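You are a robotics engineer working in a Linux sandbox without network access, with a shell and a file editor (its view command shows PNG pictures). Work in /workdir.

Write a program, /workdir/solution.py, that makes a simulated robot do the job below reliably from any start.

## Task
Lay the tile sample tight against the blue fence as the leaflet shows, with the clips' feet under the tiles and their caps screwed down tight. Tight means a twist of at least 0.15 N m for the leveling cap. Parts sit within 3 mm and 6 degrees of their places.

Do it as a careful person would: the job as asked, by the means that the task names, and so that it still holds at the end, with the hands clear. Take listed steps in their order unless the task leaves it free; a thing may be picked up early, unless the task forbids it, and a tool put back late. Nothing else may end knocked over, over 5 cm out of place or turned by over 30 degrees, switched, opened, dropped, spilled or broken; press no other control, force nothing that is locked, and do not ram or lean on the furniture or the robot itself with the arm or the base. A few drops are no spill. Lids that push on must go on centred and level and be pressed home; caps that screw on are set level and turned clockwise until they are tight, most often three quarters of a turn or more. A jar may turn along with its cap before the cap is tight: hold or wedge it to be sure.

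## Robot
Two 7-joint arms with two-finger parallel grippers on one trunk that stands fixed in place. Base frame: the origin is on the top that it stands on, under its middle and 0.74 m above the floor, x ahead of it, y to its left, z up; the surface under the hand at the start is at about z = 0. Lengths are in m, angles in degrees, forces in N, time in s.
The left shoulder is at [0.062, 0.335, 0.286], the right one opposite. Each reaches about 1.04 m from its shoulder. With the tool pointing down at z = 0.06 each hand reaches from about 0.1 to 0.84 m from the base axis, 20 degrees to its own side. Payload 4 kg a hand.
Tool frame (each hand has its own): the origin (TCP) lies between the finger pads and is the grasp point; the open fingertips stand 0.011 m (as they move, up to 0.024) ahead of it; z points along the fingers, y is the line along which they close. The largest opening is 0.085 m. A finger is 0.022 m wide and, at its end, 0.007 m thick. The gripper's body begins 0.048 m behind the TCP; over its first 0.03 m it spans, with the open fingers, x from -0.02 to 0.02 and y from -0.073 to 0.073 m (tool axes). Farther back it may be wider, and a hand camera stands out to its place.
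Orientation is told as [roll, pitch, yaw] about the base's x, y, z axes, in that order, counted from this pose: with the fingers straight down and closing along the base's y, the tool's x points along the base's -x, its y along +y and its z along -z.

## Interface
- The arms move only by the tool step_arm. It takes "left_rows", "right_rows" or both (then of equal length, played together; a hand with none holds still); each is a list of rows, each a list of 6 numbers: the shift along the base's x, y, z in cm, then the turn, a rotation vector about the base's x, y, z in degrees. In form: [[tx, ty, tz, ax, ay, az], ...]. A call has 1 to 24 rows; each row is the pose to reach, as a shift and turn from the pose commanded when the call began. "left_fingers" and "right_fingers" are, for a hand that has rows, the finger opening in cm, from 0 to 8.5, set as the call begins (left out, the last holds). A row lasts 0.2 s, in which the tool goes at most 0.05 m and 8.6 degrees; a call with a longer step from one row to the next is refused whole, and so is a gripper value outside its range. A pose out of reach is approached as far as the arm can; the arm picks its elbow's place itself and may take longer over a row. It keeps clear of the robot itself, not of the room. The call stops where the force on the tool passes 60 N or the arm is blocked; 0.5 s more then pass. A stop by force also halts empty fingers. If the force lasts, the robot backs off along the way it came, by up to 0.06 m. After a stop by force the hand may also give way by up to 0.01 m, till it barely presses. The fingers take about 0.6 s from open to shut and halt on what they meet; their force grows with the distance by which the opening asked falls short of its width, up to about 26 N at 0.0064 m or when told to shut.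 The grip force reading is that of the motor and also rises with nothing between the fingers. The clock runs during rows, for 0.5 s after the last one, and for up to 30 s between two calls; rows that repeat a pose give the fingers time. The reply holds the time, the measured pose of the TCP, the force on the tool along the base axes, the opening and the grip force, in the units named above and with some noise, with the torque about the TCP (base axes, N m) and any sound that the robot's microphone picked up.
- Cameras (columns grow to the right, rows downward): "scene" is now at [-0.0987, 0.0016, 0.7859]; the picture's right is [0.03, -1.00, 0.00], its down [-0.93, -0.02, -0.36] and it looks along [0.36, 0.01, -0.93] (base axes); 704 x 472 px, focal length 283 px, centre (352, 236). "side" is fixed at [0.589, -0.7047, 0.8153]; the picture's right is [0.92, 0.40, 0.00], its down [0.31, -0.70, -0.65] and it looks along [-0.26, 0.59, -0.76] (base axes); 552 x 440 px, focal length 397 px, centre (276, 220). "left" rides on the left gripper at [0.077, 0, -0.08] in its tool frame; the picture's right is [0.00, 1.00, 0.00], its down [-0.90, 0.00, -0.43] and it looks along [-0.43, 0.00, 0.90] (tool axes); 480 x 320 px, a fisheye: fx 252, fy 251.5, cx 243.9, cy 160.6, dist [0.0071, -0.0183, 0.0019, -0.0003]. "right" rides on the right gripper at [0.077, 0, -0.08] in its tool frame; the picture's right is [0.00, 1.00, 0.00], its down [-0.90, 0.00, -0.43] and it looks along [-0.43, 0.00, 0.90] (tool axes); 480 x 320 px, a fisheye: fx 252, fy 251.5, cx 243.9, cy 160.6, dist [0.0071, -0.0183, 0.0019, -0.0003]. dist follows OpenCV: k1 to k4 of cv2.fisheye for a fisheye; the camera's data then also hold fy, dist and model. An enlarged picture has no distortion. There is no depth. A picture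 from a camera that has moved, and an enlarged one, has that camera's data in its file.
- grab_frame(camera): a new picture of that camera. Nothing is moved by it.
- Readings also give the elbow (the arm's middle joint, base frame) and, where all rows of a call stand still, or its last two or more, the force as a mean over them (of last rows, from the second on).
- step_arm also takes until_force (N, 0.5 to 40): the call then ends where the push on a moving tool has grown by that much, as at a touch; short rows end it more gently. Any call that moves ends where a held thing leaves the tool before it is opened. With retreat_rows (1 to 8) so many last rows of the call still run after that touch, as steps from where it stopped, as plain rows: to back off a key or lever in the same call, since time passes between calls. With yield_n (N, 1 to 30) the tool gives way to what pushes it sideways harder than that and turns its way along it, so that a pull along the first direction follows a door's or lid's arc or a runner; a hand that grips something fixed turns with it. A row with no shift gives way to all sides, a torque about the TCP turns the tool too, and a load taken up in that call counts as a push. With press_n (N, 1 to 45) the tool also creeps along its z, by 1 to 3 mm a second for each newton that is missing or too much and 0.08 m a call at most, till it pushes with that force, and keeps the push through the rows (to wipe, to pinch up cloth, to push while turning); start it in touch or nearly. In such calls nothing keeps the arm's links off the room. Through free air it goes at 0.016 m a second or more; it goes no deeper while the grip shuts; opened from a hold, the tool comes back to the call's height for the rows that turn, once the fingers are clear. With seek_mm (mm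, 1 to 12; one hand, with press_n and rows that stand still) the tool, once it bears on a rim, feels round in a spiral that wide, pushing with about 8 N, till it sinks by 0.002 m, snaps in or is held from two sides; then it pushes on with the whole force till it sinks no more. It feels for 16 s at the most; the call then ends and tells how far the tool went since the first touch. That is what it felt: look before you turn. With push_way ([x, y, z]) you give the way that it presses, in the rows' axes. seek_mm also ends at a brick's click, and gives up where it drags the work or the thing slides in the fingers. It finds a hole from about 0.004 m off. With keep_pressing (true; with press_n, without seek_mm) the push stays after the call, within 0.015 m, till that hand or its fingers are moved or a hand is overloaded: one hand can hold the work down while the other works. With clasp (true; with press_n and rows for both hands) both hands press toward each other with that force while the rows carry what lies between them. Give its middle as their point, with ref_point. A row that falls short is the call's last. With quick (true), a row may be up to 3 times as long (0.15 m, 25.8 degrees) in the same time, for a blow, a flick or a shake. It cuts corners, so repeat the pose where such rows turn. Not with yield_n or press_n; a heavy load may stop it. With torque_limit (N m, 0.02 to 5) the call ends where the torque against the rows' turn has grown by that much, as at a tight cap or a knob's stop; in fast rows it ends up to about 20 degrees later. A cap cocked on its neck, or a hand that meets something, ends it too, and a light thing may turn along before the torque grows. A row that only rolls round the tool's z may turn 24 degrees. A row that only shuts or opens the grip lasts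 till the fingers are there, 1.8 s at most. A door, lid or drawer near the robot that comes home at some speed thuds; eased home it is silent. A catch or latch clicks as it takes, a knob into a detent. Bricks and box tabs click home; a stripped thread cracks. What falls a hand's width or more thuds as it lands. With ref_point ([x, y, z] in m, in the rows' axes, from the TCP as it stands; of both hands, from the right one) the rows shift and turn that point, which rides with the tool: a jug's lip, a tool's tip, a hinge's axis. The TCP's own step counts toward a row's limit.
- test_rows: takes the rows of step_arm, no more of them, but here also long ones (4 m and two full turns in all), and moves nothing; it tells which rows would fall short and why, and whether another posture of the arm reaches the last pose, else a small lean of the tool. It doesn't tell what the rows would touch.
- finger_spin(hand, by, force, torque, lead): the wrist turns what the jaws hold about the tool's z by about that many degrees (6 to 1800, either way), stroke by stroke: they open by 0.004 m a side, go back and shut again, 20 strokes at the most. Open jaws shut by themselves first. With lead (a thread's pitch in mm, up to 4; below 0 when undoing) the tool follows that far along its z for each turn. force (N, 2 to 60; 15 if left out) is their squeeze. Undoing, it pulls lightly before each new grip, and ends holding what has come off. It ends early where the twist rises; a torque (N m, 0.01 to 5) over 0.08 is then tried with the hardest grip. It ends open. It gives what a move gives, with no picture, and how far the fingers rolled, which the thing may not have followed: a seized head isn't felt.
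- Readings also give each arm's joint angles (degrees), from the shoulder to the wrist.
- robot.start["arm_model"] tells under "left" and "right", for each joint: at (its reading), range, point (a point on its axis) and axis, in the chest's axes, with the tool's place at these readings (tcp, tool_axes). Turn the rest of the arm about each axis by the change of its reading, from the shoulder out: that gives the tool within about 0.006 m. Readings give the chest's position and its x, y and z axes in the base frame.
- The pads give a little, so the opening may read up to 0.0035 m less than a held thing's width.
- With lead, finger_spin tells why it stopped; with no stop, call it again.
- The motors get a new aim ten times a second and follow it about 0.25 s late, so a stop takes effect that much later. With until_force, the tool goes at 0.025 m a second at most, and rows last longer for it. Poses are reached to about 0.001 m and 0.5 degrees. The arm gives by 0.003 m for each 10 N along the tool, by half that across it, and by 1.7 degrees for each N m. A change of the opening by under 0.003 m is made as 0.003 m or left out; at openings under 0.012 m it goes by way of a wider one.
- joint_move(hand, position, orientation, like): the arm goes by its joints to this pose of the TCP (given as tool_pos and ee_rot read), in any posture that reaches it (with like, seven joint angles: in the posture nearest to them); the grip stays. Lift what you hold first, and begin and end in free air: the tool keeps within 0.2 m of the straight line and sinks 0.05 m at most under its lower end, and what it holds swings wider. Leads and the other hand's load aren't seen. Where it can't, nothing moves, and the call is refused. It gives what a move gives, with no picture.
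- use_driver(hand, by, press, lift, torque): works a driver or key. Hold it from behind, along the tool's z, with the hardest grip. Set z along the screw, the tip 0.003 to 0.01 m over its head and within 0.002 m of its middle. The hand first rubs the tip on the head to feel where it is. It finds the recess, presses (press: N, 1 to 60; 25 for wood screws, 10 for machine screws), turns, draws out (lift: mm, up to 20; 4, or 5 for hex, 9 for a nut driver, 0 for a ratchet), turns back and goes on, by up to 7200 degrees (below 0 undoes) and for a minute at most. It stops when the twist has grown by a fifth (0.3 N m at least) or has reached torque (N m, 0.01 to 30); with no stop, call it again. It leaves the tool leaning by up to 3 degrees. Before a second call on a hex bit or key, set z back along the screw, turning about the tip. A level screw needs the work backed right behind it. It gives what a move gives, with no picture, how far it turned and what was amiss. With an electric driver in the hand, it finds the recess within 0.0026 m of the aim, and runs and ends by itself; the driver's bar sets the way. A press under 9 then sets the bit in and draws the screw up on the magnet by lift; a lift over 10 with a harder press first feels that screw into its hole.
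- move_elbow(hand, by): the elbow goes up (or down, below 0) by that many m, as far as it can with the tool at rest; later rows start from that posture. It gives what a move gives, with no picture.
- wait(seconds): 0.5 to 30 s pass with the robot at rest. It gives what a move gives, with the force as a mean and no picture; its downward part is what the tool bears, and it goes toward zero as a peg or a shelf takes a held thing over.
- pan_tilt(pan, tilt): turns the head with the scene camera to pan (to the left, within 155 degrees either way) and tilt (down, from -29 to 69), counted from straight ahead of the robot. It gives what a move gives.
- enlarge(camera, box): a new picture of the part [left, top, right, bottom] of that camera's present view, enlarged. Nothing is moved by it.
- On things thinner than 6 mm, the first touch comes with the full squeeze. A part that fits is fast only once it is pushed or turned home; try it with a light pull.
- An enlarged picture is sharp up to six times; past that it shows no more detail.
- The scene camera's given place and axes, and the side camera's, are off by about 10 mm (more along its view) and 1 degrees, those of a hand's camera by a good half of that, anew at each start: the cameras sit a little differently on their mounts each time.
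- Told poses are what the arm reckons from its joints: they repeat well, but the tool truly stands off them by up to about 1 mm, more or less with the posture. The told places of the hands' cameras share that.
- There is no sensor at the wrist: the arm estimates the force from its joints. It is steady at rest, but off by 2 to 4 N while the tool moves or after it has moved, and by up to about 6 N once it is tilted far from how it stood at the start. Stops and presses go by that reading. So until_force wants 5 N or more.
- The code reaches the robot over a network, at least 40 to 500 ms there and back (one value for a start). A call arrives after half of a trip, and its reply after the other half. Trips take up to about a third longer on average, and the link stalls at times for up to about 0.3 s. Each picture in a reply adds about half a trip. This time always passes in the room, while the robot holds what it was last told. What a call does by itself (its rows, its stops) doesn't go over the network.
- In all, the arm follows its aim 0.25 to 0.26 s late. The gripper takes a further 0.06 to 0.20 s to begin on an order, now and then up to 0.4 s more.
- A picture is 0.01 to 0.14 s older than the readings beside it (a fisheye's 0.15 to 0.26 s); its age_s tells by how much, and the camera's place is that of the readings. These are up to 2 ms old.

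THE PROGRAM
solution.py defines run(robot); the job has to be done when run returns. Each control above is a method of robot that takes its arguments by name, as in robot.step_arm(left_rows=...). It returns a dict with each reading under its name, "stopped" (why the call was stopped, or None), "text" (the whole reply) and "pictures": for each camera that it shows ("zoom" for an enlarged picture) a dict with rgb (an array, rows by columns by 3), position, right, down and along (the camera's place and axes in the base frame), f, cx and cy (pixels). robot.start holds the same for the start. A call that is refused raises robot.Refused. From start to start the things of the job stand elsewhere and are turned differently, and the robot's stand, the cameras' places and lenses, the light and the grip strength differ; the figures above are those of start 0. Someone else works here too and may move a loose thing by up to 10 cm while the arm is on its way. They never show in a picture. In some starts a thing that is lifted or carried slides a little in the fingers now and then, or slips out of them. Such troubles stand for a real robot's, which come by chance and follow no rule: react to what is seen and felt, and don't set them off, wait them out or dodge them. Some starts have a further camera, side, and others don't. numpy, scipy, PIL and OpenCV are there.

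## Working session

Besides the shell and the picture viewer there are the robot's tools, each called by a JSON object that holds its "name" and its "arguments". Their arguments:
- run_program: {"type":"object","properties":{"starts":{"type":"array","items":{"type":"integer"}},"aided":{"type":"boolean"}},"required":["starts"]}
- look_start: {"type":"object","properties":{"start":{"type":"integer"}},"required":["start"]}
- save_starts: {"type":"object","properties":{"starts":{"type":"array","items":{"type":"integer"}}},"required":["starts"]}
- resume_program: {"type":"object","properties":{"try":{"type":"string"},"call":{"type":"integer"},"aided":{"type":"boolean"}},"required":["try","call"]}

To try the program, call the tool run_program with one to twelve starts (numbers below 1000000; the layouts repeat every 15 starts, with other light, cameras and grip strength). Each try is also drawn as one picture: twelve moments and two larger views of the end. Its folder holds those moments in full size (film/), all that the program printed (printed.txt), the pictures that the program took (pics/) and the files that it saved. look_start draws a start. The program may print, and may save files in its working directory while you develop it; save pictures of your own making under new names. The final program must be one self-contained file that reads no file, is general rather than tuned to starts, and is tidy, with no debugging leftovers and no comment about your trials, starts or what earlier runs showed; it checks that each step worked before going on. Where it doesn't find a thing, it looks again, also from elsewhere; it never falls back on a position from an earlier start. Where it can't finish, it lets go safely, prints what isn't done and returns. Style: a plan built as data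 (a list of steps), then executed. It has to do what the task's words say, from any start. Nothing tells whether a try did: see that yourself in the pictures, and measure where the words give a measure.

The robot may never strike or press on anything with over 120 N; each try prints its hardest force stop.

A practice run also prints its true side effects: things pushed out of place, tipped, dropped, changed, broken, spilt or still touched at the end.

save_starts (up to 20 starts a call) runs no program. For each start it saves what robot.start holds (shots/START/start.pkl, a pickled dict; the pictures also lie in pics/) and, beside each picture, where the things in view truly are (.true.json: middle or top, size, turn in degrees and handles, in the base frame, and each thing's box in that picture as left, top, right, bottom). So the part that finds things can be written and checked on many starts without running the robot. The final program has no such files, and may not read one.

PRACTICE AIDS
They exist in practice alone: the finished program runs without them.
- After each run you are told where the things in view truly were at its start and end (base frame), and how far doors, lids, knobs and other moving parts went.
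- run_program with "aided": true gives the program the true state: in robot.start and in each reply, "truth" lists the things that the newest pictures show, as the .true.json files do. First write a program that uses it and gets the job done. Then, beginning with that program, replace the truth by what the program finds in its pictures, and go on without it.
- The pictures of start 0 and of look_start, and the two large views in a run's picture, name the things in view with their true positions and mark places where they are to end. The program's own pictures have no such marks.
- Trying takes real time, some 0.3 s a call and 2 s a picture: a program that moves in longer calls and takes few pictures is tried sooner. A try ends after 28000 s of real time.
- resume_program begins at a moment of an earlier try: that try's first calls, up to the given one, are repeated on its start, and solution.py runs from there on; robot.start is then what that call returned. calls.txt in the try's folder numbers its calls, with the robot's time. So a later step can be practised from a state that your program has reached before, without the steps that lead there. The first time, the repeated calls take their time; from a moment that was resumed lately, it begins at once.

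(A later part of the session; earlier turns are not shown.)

```bash
cd /workdir && wc -l src/*.py dev/*.py && cat build.sh && cat src/10_geometry.py src/20_vision.py
```

```text
   275 src/10_geometry.py
   520 src/20_vision.py
   273 src/30_room.py
   168 src/40_arm.py
   301 src/50_bench.py
   404 src/60_handling.py
   286 src/70_job.py
    63 src/80_run.py
    22 dev/ba.py
    50 dev/base.py
    23 dev/boards.py
    45 dev/cam.py
   116 dev/e.py
    29 dev/exp1.py
    23 dev/exp2.py
    23 dev/exp3.py
    78 dev/fake.py
    34 dev/fake2.py
    12 dev/kin.py
    18 dev/lib.py
    14 dev/mont.py
    38 dev/ortho.py
    18 dev/regress.py
     6 dev/runname.py
    21 dev/show.py
    11 dev/sub.py
    27 dev/synth.py
    10 dev/t.py
     7 dev/t1.py
    12 dev/tr.py
     6 dev/truth.py
   124 dev/wrap.py
  3057 total
#!/bin/bash
# build.sh final | [INJECT="{'cap':2}"] build.sh [resume_run|- call|- [stop_step]]
cd /workdir
cat src/*.py > solution.py
if [ "$1" != final ]; then
  cat dev/wrap.py >> solution.py
  if [ -n "$1" ] && [ "$1" != - ]; then sed -i "s/^RESUME = None/RESUME = ('$1', $2)/" solution.py; grep "^===== .* call $2 " runs/$1/trace.txt; fi
  if [ -n "$3" ]; then sed -i "s/^STOP_AT = None/STOP_AT = $3/" solution.py; fi
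  if [ -n "$INJECT" ]; then sed -i "s/^INJECT = None/INJECT = $INJECT/" solution.py; fi
fi
python3 -c "import ast;ast.parse(open('solution.py').read())"
"""Lays the tile sample of the leaflet against the blue fence and screws the leveling caps tight.

Lengths are in metres, angles in degrees, and poses are 4 x 4 matrices in the robot's base frame.
The board's own frame has its origin on the table under the fence's inner corner, x pointing out
from the back fence and y along it. A part's frame has its origin in the middle of its underside.
"""
import collections
import contextlib
import copy
import functools
import itertools
from dataclasses import dataclass, replace

import cv2
import numpy as np
from scipy.optimize import least_squares
from scipy.spatial import cKDTree
from scipy.spatial.transform import Rotation


class Trouble(Exception):
    """A step can't be done."""


# ---------------------------------------------------------------------------------------- poses

def shift(x=0.0, y=0.0, z=0.0):
    pose = np.eye(4)
    pose[:3, 3] = x, y, z
    return pose


def turn(x=0.0, y=0.0, z=0.0):
    """The turn by a rotation vector."""
    pose = np.eye(4)
    pose[:3, :3] = Rotation.from_rotvec([x, y, z], degrees=True).as_matrix()
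    return pose


def turn_vector(pose):
    return Rotation.from_matrix(pose[:3, :3]).as_rotvec(degrees=True)


def flat(x, y, z=0.0, yaw=0.0):
    return shift(x, y, z) @ turn(z=yaw)


def placed(pose, position):
    """The same orientation at another position."""
    pose = pose.copy()
    pose[:3, 3] = position
    return pose


def apply(pose, points):
    return np.asarray(points, float) @ pose[:3, :3].T + pose[:3, 3]


def heading(pose):
    return np.degrees(np.arctan2(pose[1, 0], pose[0, 0]))


def lean(pose):
    """How far the pose's z axis is from the plumb line."""
    return np.degrees(np.arccos(min(1.0, abs(pose[2, 2]))))


def tipping(pose):
    """The level rotation vector that tips the plumb line onto the pose's z axis."""
    axis = np.cross([0, 0, 1], pose[:3, 2])
    return axis / max(np.linalg.norm(axis), 1e-9) * lean(pose)


def wrap(angle, period=360.0):
    return (angle + period / 2) % period - period / 2


def aligned(pose, period, yaw=0.0):
    """The pose turned by whole periods till its heading is nearest to `yaw`."""
    return pose @ turn(z=yaw - heading(pose) + wrap(heading(pose) - yaw, period))


def apart(a, b):
    """Distance of two poses seen from above."""
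    return np.linalg.norm(a[:2, 3] - b[:2, 3])


inv = np.linalg.inv
UP = np.array([0.0, 0.0, 1.0])
DOWN = np.diag([-1.0, 1.0, -1.0, 1.0])      # the tool pointing down, closing along y


# --------------------------------------------------------------------------------------- shapes

def box(xs, ys, zs):
    return np.array(list(itertools.product(xs, ys, zs)), float)


def corners(bounds):
    return box(*np.transpose(bounds))


def lathe(*rings, sides=24):
    """The corners of a round body, from (radius, height) pairs."""
    a = np.arange(sides) * 2 * np.pi / sides
    return np.vstack([np.c_[r * np.cos(a), r * np.sin(a), np.full(sides, z)] for r, z in rings])


def spread(low, high, step):
    return np.linspace(low, high, int(np.ceil((high - low) / step - 1e-6)) + 1)


def filled(xs, ys, zs, step):
    """Points that fill a box."""
    return box(*(spread(low, high, step) for low, high in (xs, ys, zs)))


def post(radius, low, high, step):
    """Points on an upright cylinder."""
    sides = max(8, int(2 * np.pi * radius / step))
    return lathe(*((radius, z) for z in spread(low, high, step)), sides=sides)


@dataclass(eq=False)
class Kind:
    """What the parts of one kind have in common."""
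    name: str
    colour: str
    size: tuple             # extent along its x, y and z
    pieces: list            # convex bodies whose outline shows in its colour
    cloud: np.ndarray       # points on it, to keep the hand clear of it
    width: float            # what the fingers read when they hold it
    opening: float          # how far the fingers open to take it
    grip_height: float      # where the middle of the pads should lie
    collar: float           # the fingertips stay above this height
    period: float           # the turn about z after which it looks the same
    veiled: tuple = ()      # (low corner, high corner) of a region that other things hide

    @property
    def is_tile(self):
        return self.name.endswith("tile")

    @property
    def middle(self):
        return np.array([0.0, 0.0, self.size[2] / 2])

    @property
    def bounds(self):
        x, y, z = self.size
        return np.array([[-x / 2, -y / 2, 0.0], [x / 2, y / 2, z]])

    @property
    def hull(self):
        return corners(self.bounds) if self.is_tile else np.vstack(self.pieces)


def tile_kind(colour, length, glazed):
    xs, ys = (-0.025, 0.025), (-length / 2, length / 2)
    glaze = box((-0.0249, 0.0249), (-glazed / 2, glazed / 2), [0.010])
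    return Kind(colour + " tile", colour, (0.05, length, 0.010), [glaze],
                filled(xs, ys, (0.002, 0.010), 0.009), 0.0496, 0.068, 0.005, 0.0015, 180)


GREEN = tile_kind("green", 0.125, 0.122)        # spacer lugs stand out at its ends
CREAM = tile_kind("cream", 0.250, 0.2496)
CLIP = Kind("clip", "yellow", (0.036, 0.022, 0.046),
            [box((-0.018, 0.018), (-0.0111, 0.0111), (0.0, 0.0023)),
             box((-0.001, 0.001), (-0.009, 0.009), (0.002, 0.014)),
             lathe((0.005, 0.014), (0.005, 0.043), (0.0035, 0.046))],
            np.vstack([filled((-0.018, 0.018), (-0.011, 0.011), (0.002, 0.002), 0.008),
                       post(0.005, 0.008, 0.046, 0.007)]),
            0.0097, 0.034, 0.036, 0.016, 180)
CAP = Kind("cap", "red", (0.036, 0.036, 0.028),
           [lathe((0.018, 0.0), (0.018, 0.0035), (0.013, 0.008)),
            lathe((0.0127, 0.007), (0.0127, 0.027), (0.0118, 0.028))],
           np.vstack([post(0.018, 0.004, 0.004, 0.007), post(0.0135, 0.007, 0.028, 0.007)]),
           0.0263, 0.048, 0.022, 0.0105, 15)
KINDS = (GREEN, CREAM, CLIP, CAP)

# What shows of a clip between two tiles, and of one with a tile on one side only.
STEM = replace(CLIP, pieces=CLIP.pieces[2:], veiled=((-1, -1, -1), (1, 1, 0.016)))
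HALF_CLIP = replace(CLIP, pieces=[box((0.0, 0.018), (-0.0111, 0.0111), (0.0, 0.0023)), CLIP.pieces[2]],
                    veiled=((-1, -1, -1), (0.009, 1, 0.016)))


@dataclass(eq=False)
class Part:
    kind: Kind
    pose: np.ndarray

    @property
    def middle(self):
        return apply(self.pose, self.kind.middle)

    @property
    def cloud(self):
        return apply(self.pose, self.kind.cloud)

    @property
    def bodies(self):
        """Convex bodies that cover it."""
        kind = self.kind
        return [apply(self.pose, b[::max(1, len(b) // 24)]) for b in ([kind.hull] if kind.is_tile else kind.pieces)]

    @property
    def stands(self):
        """Whether it stands upright on the table itself."""
        return self.pose[2, 2] > 0.9999 and abs(self.pose[2, 3]) < 0.0001


# The board, in its own frame.
BED_TOP, RIB_TOP, FENCE_TOP, TILE_TOP = 0.012, 0.0155, 0.0223, 0.0255
BED = ((-0.020, 0.200), (-0.020, 0.275))
FENCES = [((-0.020, 0.0), (-0.020, 0.275)), ((0.0, 0.200), (-0.020, 0.0))]
SCREWS = np.array([[-0.010, 0.245, FENCE_TOP], [-0.010, 0.025, FENCE_TOP],
                   [0.0375, -0.010, FENCE_TOP], [0.1775, -0.010, FENCE_TOP]])
BOARD_MIDDLE = np.array([0.090, 0.1275, RIB_TOP])


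@dataclass(frozen=True)
class Place:
    """Where a part belongs, in the board's frame."""
    kind: Kind
    x: float
    y: float
    z: float

    @property
    def pose(self):
        return shift(self.x, self.y, self.z)


# The sample as the leaflet shows it, in the order of laying.
ROWS, JOINTS, CHANNELS = (0.025, 0.077, 0.129), (0.051, 0.103), (0.0625, 0.1875)
FIRST_ROW, LAST_ROW = ([Place(GREEN, x, y, RIB_TOP) for y in CHANNELS] for x in ROWS[::2])
MIDDLE_ROW = [Place(CREAM, ROWS[1], 0.125, RIB_TOP)]
FIRST_CLIPS, LAST_CLIPS = ([Place(CLIP, x, y, BED_TOP) for y in CHANNELS] for x in JOINTS)
CAPS = [Place(CAP, x, y, TILE_TOP) for x in JOINTS for y in CHANNELS]
PLACES = FIRST_ROW + FIRST_CLIPS + MIDDLE_ROW + LAST_CLIPS + LAST_ROW + CAPS
NEEDED = collections.Counter(place.kind for place in PLACES)
THREAD_START = 0.035        # the height of a cap's underside where its thread takes
PITCH = 0.0025

# The leaflet, in a frame under the middle of its lower edge, with x pointing out from its face.
LEAFLET_WIDTH, LEAFLET_HEIGHT, LEAFLET_LEAN, LEAFLET_DEPTH = 0.42, 0.265, 0.137, 0.193
LEAFLET_HULL = np.vstack([box((0.0, -LEAFLET_DEPTH), (-0.21, 0.21), [0.0]),
                          box([-LEAFLET_LEAN], (-0.21, 0.21), [LEAFLET_HEIGHT])])


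def fingertip(gap):
    """How far the fingertips stand ahead of the tool's origin at this opening."""
    return np.interp(gap, [0.0, 0.012, 0.030, 0.050, 0.070, 0.085],
                     [0.0240, 0.0242, 0.0236, 0.0208, 0.0162, 0.0110])


def hand_boxes(gap):
    """The hand in its tool frame, as (low corner, high corner) pairs.

    The fingers and the palm, which the hand's camera sees, come first."""
    h, t = gap / 2, fingertip(gap)
    finger = [((-0.011, h, t - 0.038), (0.011, h + 0.007, t)),
              ((-0.008, h, t - 0.033), (0.008, h + 0.014, t - 0.007)),
              ((-0.014, h, t - 0.045), (0.014, h + 0.024, t - 0.032)),
              ((-0.019, h, t - 0.058), (0.019, h + 0.032, t - 0.044)),
              ((-0.019, min(h, 0.02), -0.100), (0.019, 0.066 + 0.2 * h, t - 0.060))]
    mirrored = [((low[0], -high[1], low[2]), (high[0], -low[1], high[2])) for low, high in finger]
    body = [((-0.020, -0.040, -0.080), (0.020, 0.040, -0.049)),
            ((-0.038, -0.040, -0.130), (0.038, 0.040, -0.070)),
            ((-0.055, -0.020, -0.122), (0.097, 0.020, -0.080)),
            ((-0.045, -0.047, -0.172), (0.080, 0.047, -0.128))]
    return np.array(finger + mirrored + body)


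BOXES_IN_SIGHT = 11


# --------------------------------------------------------------------------------------- vision

USUAL_TABLE_COLOUR = np.array([119.0, 105.0, 83.0])


def ramp(value, low, high):
    return np.clip((value - low) / (high - low), 0, 1).astype(np.float32)


def nudge(change, about):
    """The small motion [x, y, z, rotation vector] about a point."""
    return shift(*(about + change[:3])) @ turn(*change[3:]) @ shift(*-np.asarray(about))


class View:
    """A picture and the camera that took it. The camera sits on a carrier, a hand or the head."""

    def __init__(self, picture, carrier, told=None):
        self.rgb = picture["rgb"].astype(np.float32)
        self.carrier = carrier
        self.told = self.told_pose(picture) if told is None else told
        self.focal = np.array([picture["f"], picture.get("fy", picture["f"])], float)
        self.centre = np.array([picture["cx"], picture["cy"]], float) - 0.5
        self.dist = picture.get("dist")
        self.clear = np.ones(self.rgb.shape[:2], np.float32)
        self.set_table_colour(USUAL_TABLE_COLOUR)
        self.correct(np.eye(4))

    @staticmethod
    def told_pose(picture):
        pose = shift(*picture["position"])
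        u, _, v = np.linalg.svd(np.array([picture["right"], picture["down"], picture["along"]]).T)
        pose[:3, :3] = u @ v
        return pose

    def set_table_colour(self, colour):
        self.table_colour, self.maps = colour, {}
        return colour

    def correct(self, mount):
        """Allows for the camera's error of mounting, a small motion in the carrier's frame."""
        self.pose = self.carrier @ mount @ inv(self.carrier) @ self.told
        self.origin = self.pose[:3, 3]
        return self

    def bend(self, angle):
        return 1 + sum(k * angle ** (2 * i + 2) for i, k in enumerate(self.dist))

    def project(self, points):
        local = (np.asarray(points, float) - self.origin) @ self.pose[:3, :3]
        if self.dist is None:
            return local[..., :2] / np.maximum(local[..., 2:], 1e-3) * self.focal + self.centre
        radius = np.maximum(np.linalg.norm(local[..., :2], axis=-1, keepdims=True), 1e-9)
        angle = np.minimum(np.arctan2(radius, local[..., 2:]), 1.5)
        return local[..., :2] * angle * self.bend(angle) / radius * self.focal + self.centre

    def on_plane(self, pixels, z):
        """Where the rays through these pixels meet the height z."""
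        m = (np.asarray(pixels, float) - self.centre) / self.focal
        depth = np.ones(m.shape[:-1] + (1,))
        if self.dist is not None:
            angle = radius = np.maximum(np.linalg.norm(m, axis=-1, keepdims=True), 1e-9)
            for _ in range(6):
                angle = radius / self.bend(angle)
            m, depth = m * np.sin(angle) / radius, np.cos(angle)
        rays = np.concatenate([m, depth], -1) @ self.pose[:3, :3].T
        return self.origin + rays * (z - self.origin[2]) / np.minimum(rays[..., 2:], -1e-3)

    def frame(self, point, half):
        """A box inside the picture that reaches `half` pixels round a point, if it can."""
        size = np.array(self.rgb.shape[1::-1])
        half = np.minimum(half, size / 2)
        middle = np.clip(self.project(point), half, size - half)
        return np.r_[middle - half, middle + half].round().astype(int).tolist()

    def read(self, image, pixels):
        """The image's values at these pixels; zero outside the picture."""
        shape = pixels.shape[:-1]
        grid = np.clip(pixels, -9, 9000).astype(np.float32).reshape(-1, shape[-1], 2)
        if len(grid) > 30000:
            grid = grid.reshape(shape[0], -1, 2)
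        values = cv2.remap(image, grid[..., 0], grid[..., 1], cv2.INTER_LINEAR)
        return values.reshape(shape + image.shape[2:])

    def silhouette(self, bodies, grow=0):
        """The mask of the pixels that these convex bodies cover."""
        mask = np.zeros(self.clear.shape, np.uint8)
        for body in bodies:
            a, b = np.triu_indices(len(body))
< truncated lines 411-555 >
...] > 0.3
    else:
        profile = cv2.GaussianBlur(view.read(view.likeness(kind.colour), lines), (5, 1), 0.8)
        slope = (profile[:, :-4] - profile[:, 4:]) * clear[:, 4:]
        rank = slope * np.exp(-0.5 * (steps[2:-2] / (reach + 1)) ** 2)
        strong = (slope > 0.25) & (rank >= 0.85 * rank.max(1, keepdims=True))
    peak = strong[:, 1:-1] & (slope[:, 1:-1] >= slope[:, :-2]) & (slope[:, 1:-1] > slope[:, 2:])
    at, row = peak.argmax(1) + 1, np.arange(len(pixels))
    before, top, after = (slope[row, at + d] for d in (-1, 0, 1))
    offsets = steps[at + 2] + 0.25 * (before - after) / np.minimum(before - 2 * top + after, -1e-6)
    seen = clear[:, len(steps) // 2 - 3:len(steps) // 2 + 4].all(1)
    return offsets, peak.any(1) & clear[row, at] & clear[row, np.minimum(at + 6, len(steps) - 1)], seen


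ON_A_LEVEL = np.diag([0.01, 0.01, 0.0, 0.0, 0.0, 15.0])[[0, 1, 5]]
ANY_WAY = np.diag([0.005, 0.005, 0.005, 10.0, 10.0, 10.0])


@dataclass
class Fit:
    pose: np.ndarray
    agreement: float = 0.0      # share of the outline in sight that lies on an edge
    in_sight: float = 0.0       # share of the outline that is in sight

    @property
    def good(self):
        return self.agreement > 0.6 and self.in_sight > 0.4


def fit(views, kind, pose, freedoms=ON_A_LEVEL, doubt=0.008):
    """Moves a part's model till its outline lies on the edges in the pictures.

    Each row of `freedoms` is a motion that the part may have made, at its usual size, about its
    middle and in the base's axes. `doubt` is how far off the outline may be at first."""
    middle = apply(pose, kind.middle)
    amounts = np.zeros(len(freedoms))
    spacing = 0.005 if kind.is_tile else 0.0015

    def moved(values):
        return nudge(values @ freedoms, middle) @ pose

    result = Fit(pose)
    for reach in np.geomspace(doubt, min(doubt, 0.0012), 6):
        now = moved(amounts)
        rates, misses, close, seen, ends = [], [], [], [], []
        for view in views:
            size = view.scale(middle)
            points, normals = outline(view, kind.pieces, now, spacing)
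            if kind.veiled:
                shown = ((points < kind.veiled[0]) | (points > kind.veiled[1])).any(1)
                points, normals = points[shown], normals[shown]
            pixels = view.project(apply(now, points))
            offsets, found, visible = find_edges(view, kind, pixels, normals, max(2, round(reach / size)))
            unit = max(1.0, 0.00025 / size)
            rate = [((view.project(apply(moved(amounts + 0.01 * e), points)) - pixels) * normals).sum(1)
                    for e in np.eye(len(amounts))]
            rates.append(np.transpose(rate)[found] * 100 / unit)
            misses.append(offsets[found] / unit)
            close.append((found & (abs(offsets) < max(1.3, 0.0008 / size)))[visible])
            seen.append(visible)
            ends.append(np.trunc(points[visible, 1] / kind.pieces[0][:, 1].max() * 1.001))
        rates, misses = np.vstack(rates), np.concatenate(misses)
        if len(misses) < 8:
            return Fit(now)
        step = np.zeros(len(amounts))
        for _ in range(8):
            left = misses - rates @ step
            weights = 0.3 / (1 + (left / max(0.5, np.median(abs(left)))) ** 2)
            step = np.linalg.solve((rates.T * weights) @ rates + np.eye(len(step)),
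                                   (rates.T * weights) @ misses - amounts)
        amounts = amounts + step
        close, ends = np.concatenate(close), np.concatenate(ends)
        result = Fit(moved(amounts), close.sum() / max(1, len(close)), np.concatenate(seen).mean())
        if kind.is_tile and not any(close[ends == end].sum() > max(3, 0.6 * (ends == end).sum()) for end in (-1, 1)):
            result.agreement = 0.0      # the long sides alone don't tell where a tile is
    return result


class Patch:
    """The largest patch of a kind's colour that a picture shows near a point."""

    WAYS = lathe((1.0, 0.0), sides=12)[:, :2].T

    def __init__(self, view, kind, point):
        self.view, self.scale = view, view.scale(point)
        mask = (view.likeness(kind.colour) * view.clear > 0.5).astype(np.uint8)
        distance = cv2.distanceTransform(1 - mask, cv2.DIST_L2, 3) * self.scale
        self.distance = np.minimum(distance, np.where(view.clear > 0.5, 0.03, 0.002)).astype(np.float32)
        labels = cv2.connectedComponents(cv2.morphologyEx(mask, cv2.MORPH_OPEN, np.ones((3, 3), np.uint8)))[1]
        pixels, labels = np.argwhere(labels)[:, ::-1], labels[labels > 0]
        near = np.linalg.norm(pixels - view.project(point), axis=1) * self.scale < 0.025 + kind.size[1] / 4
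        own = pixels[labels == np.bincount(labels[near], minlength=1).argmax()]
        self.extent = (own @ self.WAYS).max(0, initial=-np.inf)

    def mismatch(self, bodies):
        """For each set of points, how far it strays from the colour and falls short of covering the patch."""
        pixels = self.view.project(bodies)
        astray = self.view.read(self.distance - 0.002, pixels).mean(1) + 0.002
        return astray + np.maximum(0, self.extent - (pixels @ self.WAYS).max(1)).mean(1) * self.scale / 2


def locate(views, kind, point, climbers=200):
    """Fits a part that lies near a point, in any way, to pictures from several sides.

    Many poses wander toward where they match its patch of colour; the best are fitted to the edges."""
    def mismatch(turns, middles):
        points = (body - kind.middle) @ turns.as_matrix().transpose(0, 2, 1) + middles[:, None]
        return sum(patch.mismatch(points) for patch in patches) + np.maximum(0, -points[..., 2].min(1) - 0.002)

    def checked(pose):
        """Each picture may be off a little by itself."""
        fits = [fit([view], kind, pose, ANY_WAY[:3] / 8, doubt=0.002) for view in views]
        return Fit(pose, np.mean([f.agreement for f in fits]), np.mean([f.in_sight for f in fits]))

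    random, patches = np.random.default_rng(0), [Patch(view, kind, point) for view in views]
    inner = filled(*np.transpose(kind.pieces[0][[0, -1]]), 0.025) if kind.is_tile else kind.cloud[::3]
    body = np.vstack([inner] + [piece[::1 + 2 * (len(piece) > 8)] for piece in kind.pieces])
    turns = Rotation.from_rotvec(random.uniform(-np.pi, np.pi, (climbers, 3)) * (UP if kind.is_tile else 1))
    middles = point + random.normal(0, kind.size[1] / 5, (climbers, 3)) * [1, 1, 0.1]
    best = mismatch(turns, middles)
    for size in np.geomspace(1, 0.05, 150):
        steps = random.normal(0, size, (2, climbers, 3)) * (random.random((2, climbers, 3)) < 0.5)
        new_turns = Rotation.from_rotvec(steps[0] * (0.2 if kind.is_tile else 0.7)) * turns
        new_middles = middles + steps[1] * 0.012
        new = mismatch(new_turns, new_middles)
        turns = Rotation.from_quat(np.where((new < best)[:, None], new_turns.as_quat(), turns.as_quat()))
        middles, best = np.where((new < best)[:, None], new_middles, middles), np.minimum(new, best)
    poses = []
    for i in np.argsort(best)[:climbers // 3]:
        pose = shift(*middles[i]) @ turn(*turns[i].as_rotvec(degrees=True)) @ shift(*-kind.middle)
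        if len(poses) < 5 and all(cKDTree(apply(p, body)).query(apply(pose, body))[0].max() > 0.008 for p in poses):
            poses.append(pose)
    fits = [checked(fit(views, kind, pose, ANY_WAY, doubt=0.004).pose) for pose in poses]
    return max(fits, key=lambda f: f.agreement * f.in_sight)


def colour_share(view, part):
    """The share of the part's silhouette that shows its colour."""
    mask = view.silhouette(part.bodies) * view.clear
    return (view.likeness(part.kind.colour) * mask).sum() / max(1.0, mask.sum())


def find_board(view):
    """The board's rough pose from its L of blue fences, or None."""
    top = TopView(view, (0.3, 0.0), 0.75, FENCE_TOP, cell=0.005)
    about_middle = [tuple(np.subtract(r, m) for r, m in zip(fence, BOARD_MIDDLE)) for fence in FENCES]
    for x, y, yaw in top.match("blue", about_middle, np.arange(0, 360, 3), 0.6):
        return flat(x, y, 0, yaw) @ shift(*-BOARD_MIDDLE[:2])
    return None


def find_screws(view, board):
    """The fence's white screws in a picture, as (index, pixel) pairs."""
    blue = (view.likeness("blue") > 0.5).astype(np.uint8)
    contours, nesting = cv2.findContours(blue, cv2.RETR_CCOMP, cv2.CHAIN_APPROX_NONE)
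    spots = []
    for contour, links in zip(contours, nesting[0] if contours else []):
        if links[3] < 0 or len(contour) < 8:
            continue
        across = np.ptp(view.on_plane(contour[:, 0], FENCE_TOP), axis=0)[:2]
        mask = cv2.drawContours(np.zeros_like(blue), [contour], -1, 1, -1)
        red = view.rgb[..., 0]
        low = np.median(red[cv2.dilate(mask, np.ones((5, 5), np.uint8)) > mask])
        high = red[mask > 0].max()
        if across.min() > 0.004 and across.max() < 0.018 and high > low + 35:
            moments = cv2.moments(mask * np.clip((red - low) / (high - low) - 0.2, 0, 0.6))
            spots.append([moments["m10"] / moments["m00"], moments["m01"] / moments["m00"]])
    if not spots:
        return []
    errors = view.on_plane(spots, FENCE_TOP)[:, None, :2] - apply(board, SCREWS)[:, :2]
    near = errors[np.linalg.norm(errors, axis=-1) < (0.05 if len(spots) > 1 else 0.012)]
    groups = [np.argwhere(np.linalg.norm(errors - e, axis=-1) < 0.016) for e in near]
    best = max(groups, key=len, default=[])
    return [(screw, np.array(spots[spot])) for spot, screw in best] if len(best) >= min(2, len(spots)) else []


def solve_mount(sightings, board, pivot, board_is_known=False):
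    """A camera's error of mounting and the board's pose, from (view, screws) pairs.

    Returns them and the typical miss, in metres on the board."""
    usual = np.array([0.007] * 3 + [0.8] * 3 + [0.03, 0.03, 3.0]) * np.r_[[1] * 6, [not board_is_known] * 3]

    def unpack(x):
        x = x * usual
        return nudge(x[:6], pivot), board @ flat(x[6], x[7], 0, x[8])

    def misses(x):
        mount, pose = unpack(x)
        screws = apply(pose, SCREWS)
        return np.concatenate([(view.correct(mount).on_plane(pixel, FENCE_TOP) - screws[i])[:2]
                               for view, found in sightings for i, pixel in found])

    x = least_squares(lambda x: np.r_[misses(x) / 0.0004, x / 2], np.zeros(9), loss="soft_l1").x
    return (*unpack(x), np.median(abs(misses(x))))


def table_colour(views, board):
    """The table's colour as one camera shows it, from a band around the board."""
    band = filled((-0.02, 0.28), (-0.10, 0.36), (0, 0), 0.01)
    band = apply(board, band[(band[:, 0] > 0.24) | (abs(band[:, 1] - BOARD_MIDDLE[1]) > 0.19)])
    colours = np.vstack([v.read(v.rgb * v.clear[..., None], v.project(band)) for v in views])
    colours = colours[(colours[:, 0] > colours[:, 1]) & (colours[:, 1] > 1.08 * colours[:, 2])]
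    return np.median(colours, axis=0) if len(colours) > 30 else views[0].table_colour


def find_table(view, board):
    """The corners of the part of the table that the picture shows."""
    middle = apply(board, BOARD_MIDDLE)
    top = TopView(view, middle, 0.9, 0.0, cell=0.008)
    mask = cv2.morphologyEx((top.draw("table") > 0.5).astype(np.uint8), cv2.MORPH_OPEN, np.ones((6, 6)))
    _, labels, stats, _ = cv2.connectedComponentsWithStats(mask)
    large = 1 + np.flatnonzero(stats[1:, cv2.CC_STAT_AREA] > 0.25 * stats[1:, cv2.CC_STAT_AREA].max(initial=0))
    points = np.vstack([top.point(np.argwhere(np.isin(labels, large))[:, ::-1]), middle[:2]])
    return cv2.convexHull(points.astype(np.float32))[:, 0]


def find_leaflet(view, board):
    """The leaflet's pose: where the table shows just outside its outline and not inside it."""
    def border(margin):
        up = np.linspace(0.05, 0.5, 10)
        sides = [np.c_[-LEAFLET_LEAN * up, np.full(10, s * (LEAFLET_WIDTH / 2 + margin)), LEAFLET_HEIGHT * up]
                 for s in (-1, 1)]
        return np.vstack(sides + [box([margin], np.linspace(-0.2, 0.2, 20), [0.0])])

    places = apply(board, filled((-0.25, -0.02), (-0.15, 0.40), (0, 0), 0.006))
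    best = (-np.inf, None)
    for yaw in heading(board) + np.arange(-45, 46, 1.5):
        outer, inner = (view.read(view.likeness("table"),
                                  view.project(places[:, None] + apply(turn(z=yaw), border(m)))).mean(1)
                        for m in (0.007, -0.007))
        score = outer - inner
        if score.max() > best[0]:
            best = (score.max(), flat(*places[score.argmax()], yaw))
    return best[1]


def guess_tiles(view, kind, middle, half):
    top = TopView(view, middle, half, kind.size[2])
    rectangle = tuple((-s / 2, s / 2) for s in kind.size[:2])
    found = top.match(kind.colour, [rectangle], np.arange(0, 180, 5), 0.5)
    return [[flat(x, y, 0, yaw)] for x, y, yaw in itertools.islice(found, 6)]


def colour_spots(view, kind, z):
    """Yields the middle, taken to be at the height z, and the area of each patch of a kind's colour."""
    mask = (view.likeness(kind.colour) * view.clear > 0.5).astype(np.uint8)
    mask = cv2.morphologyEx(mask, cv2.MORPH_OPEN if kind.is_tile else cv2.MORPH_CLOSE, np.ones((3, 3), np.uint8))
    _, _, stats, middles = cv2.connectedComponentsWithStats(mask)
    for area, pixel in zip(stats[1:, cv2.CC_STAT_AREA], middles[1:]):
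        point = view.on_plane(pixel, z)
        yield point, area * view.scale(point) ** 2


def guess_small_parts(view, kind):
    return [[flat(*point[:2], 0, yaw) for yaw in np.arange(0, kind.period, 30)]
            for point, area in colour_spots(view, kind, 0.011) if 0.0003 < area < 0.003]


def stands_on_table(view, part):
    """Whether the table shows around the part."""
    body = [apply(part.pose, corners(part.kind.bounds))]
    ring = (view.silhouette(body, round(0.016 / view.scale(part.middle))) - view.silhouette(body, 1)) * view.clear
    return (view.likeness("table") * ring).sum() > 0.25 * ring.sum()


def is_gone(view, part):
    """Whether the bare table shows where the part was."""
    pixels = view.project(part.cloud)
    return (view.read(view.likeness("table") * view.clear, pixels) > 0.5).mean() > 0.7


def find_parts(view, middle, half, known):
    """The parts that stand on the table within `half` of a point."""
    parts = []
    for kind in KINDS:
        guesses = guess_tiles(view, kind, middle, half + 0.1) if kind.is_tile else guess_small_parts(view, kind)
        guesses += [[part.pose] for part in known if part.kind is kind]
        for poses in guesses:
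            if (np.linalg.norm(poses[0][:2, 3] - middle[:2]) > half
                    or any(p.kind is kind and apart(p.pose, poses[0]) < 0.02 for p in parts)):
                continue
            best = max((fit([view], kind, pose) for pose in poses), key=lambda f: f.agreement)
            part = Part(kind, best.pose)
            if best.good and colour_share(view, part) > 0.45 and stands_on_table(view, part):
                parts.append(part)
    return parts
```

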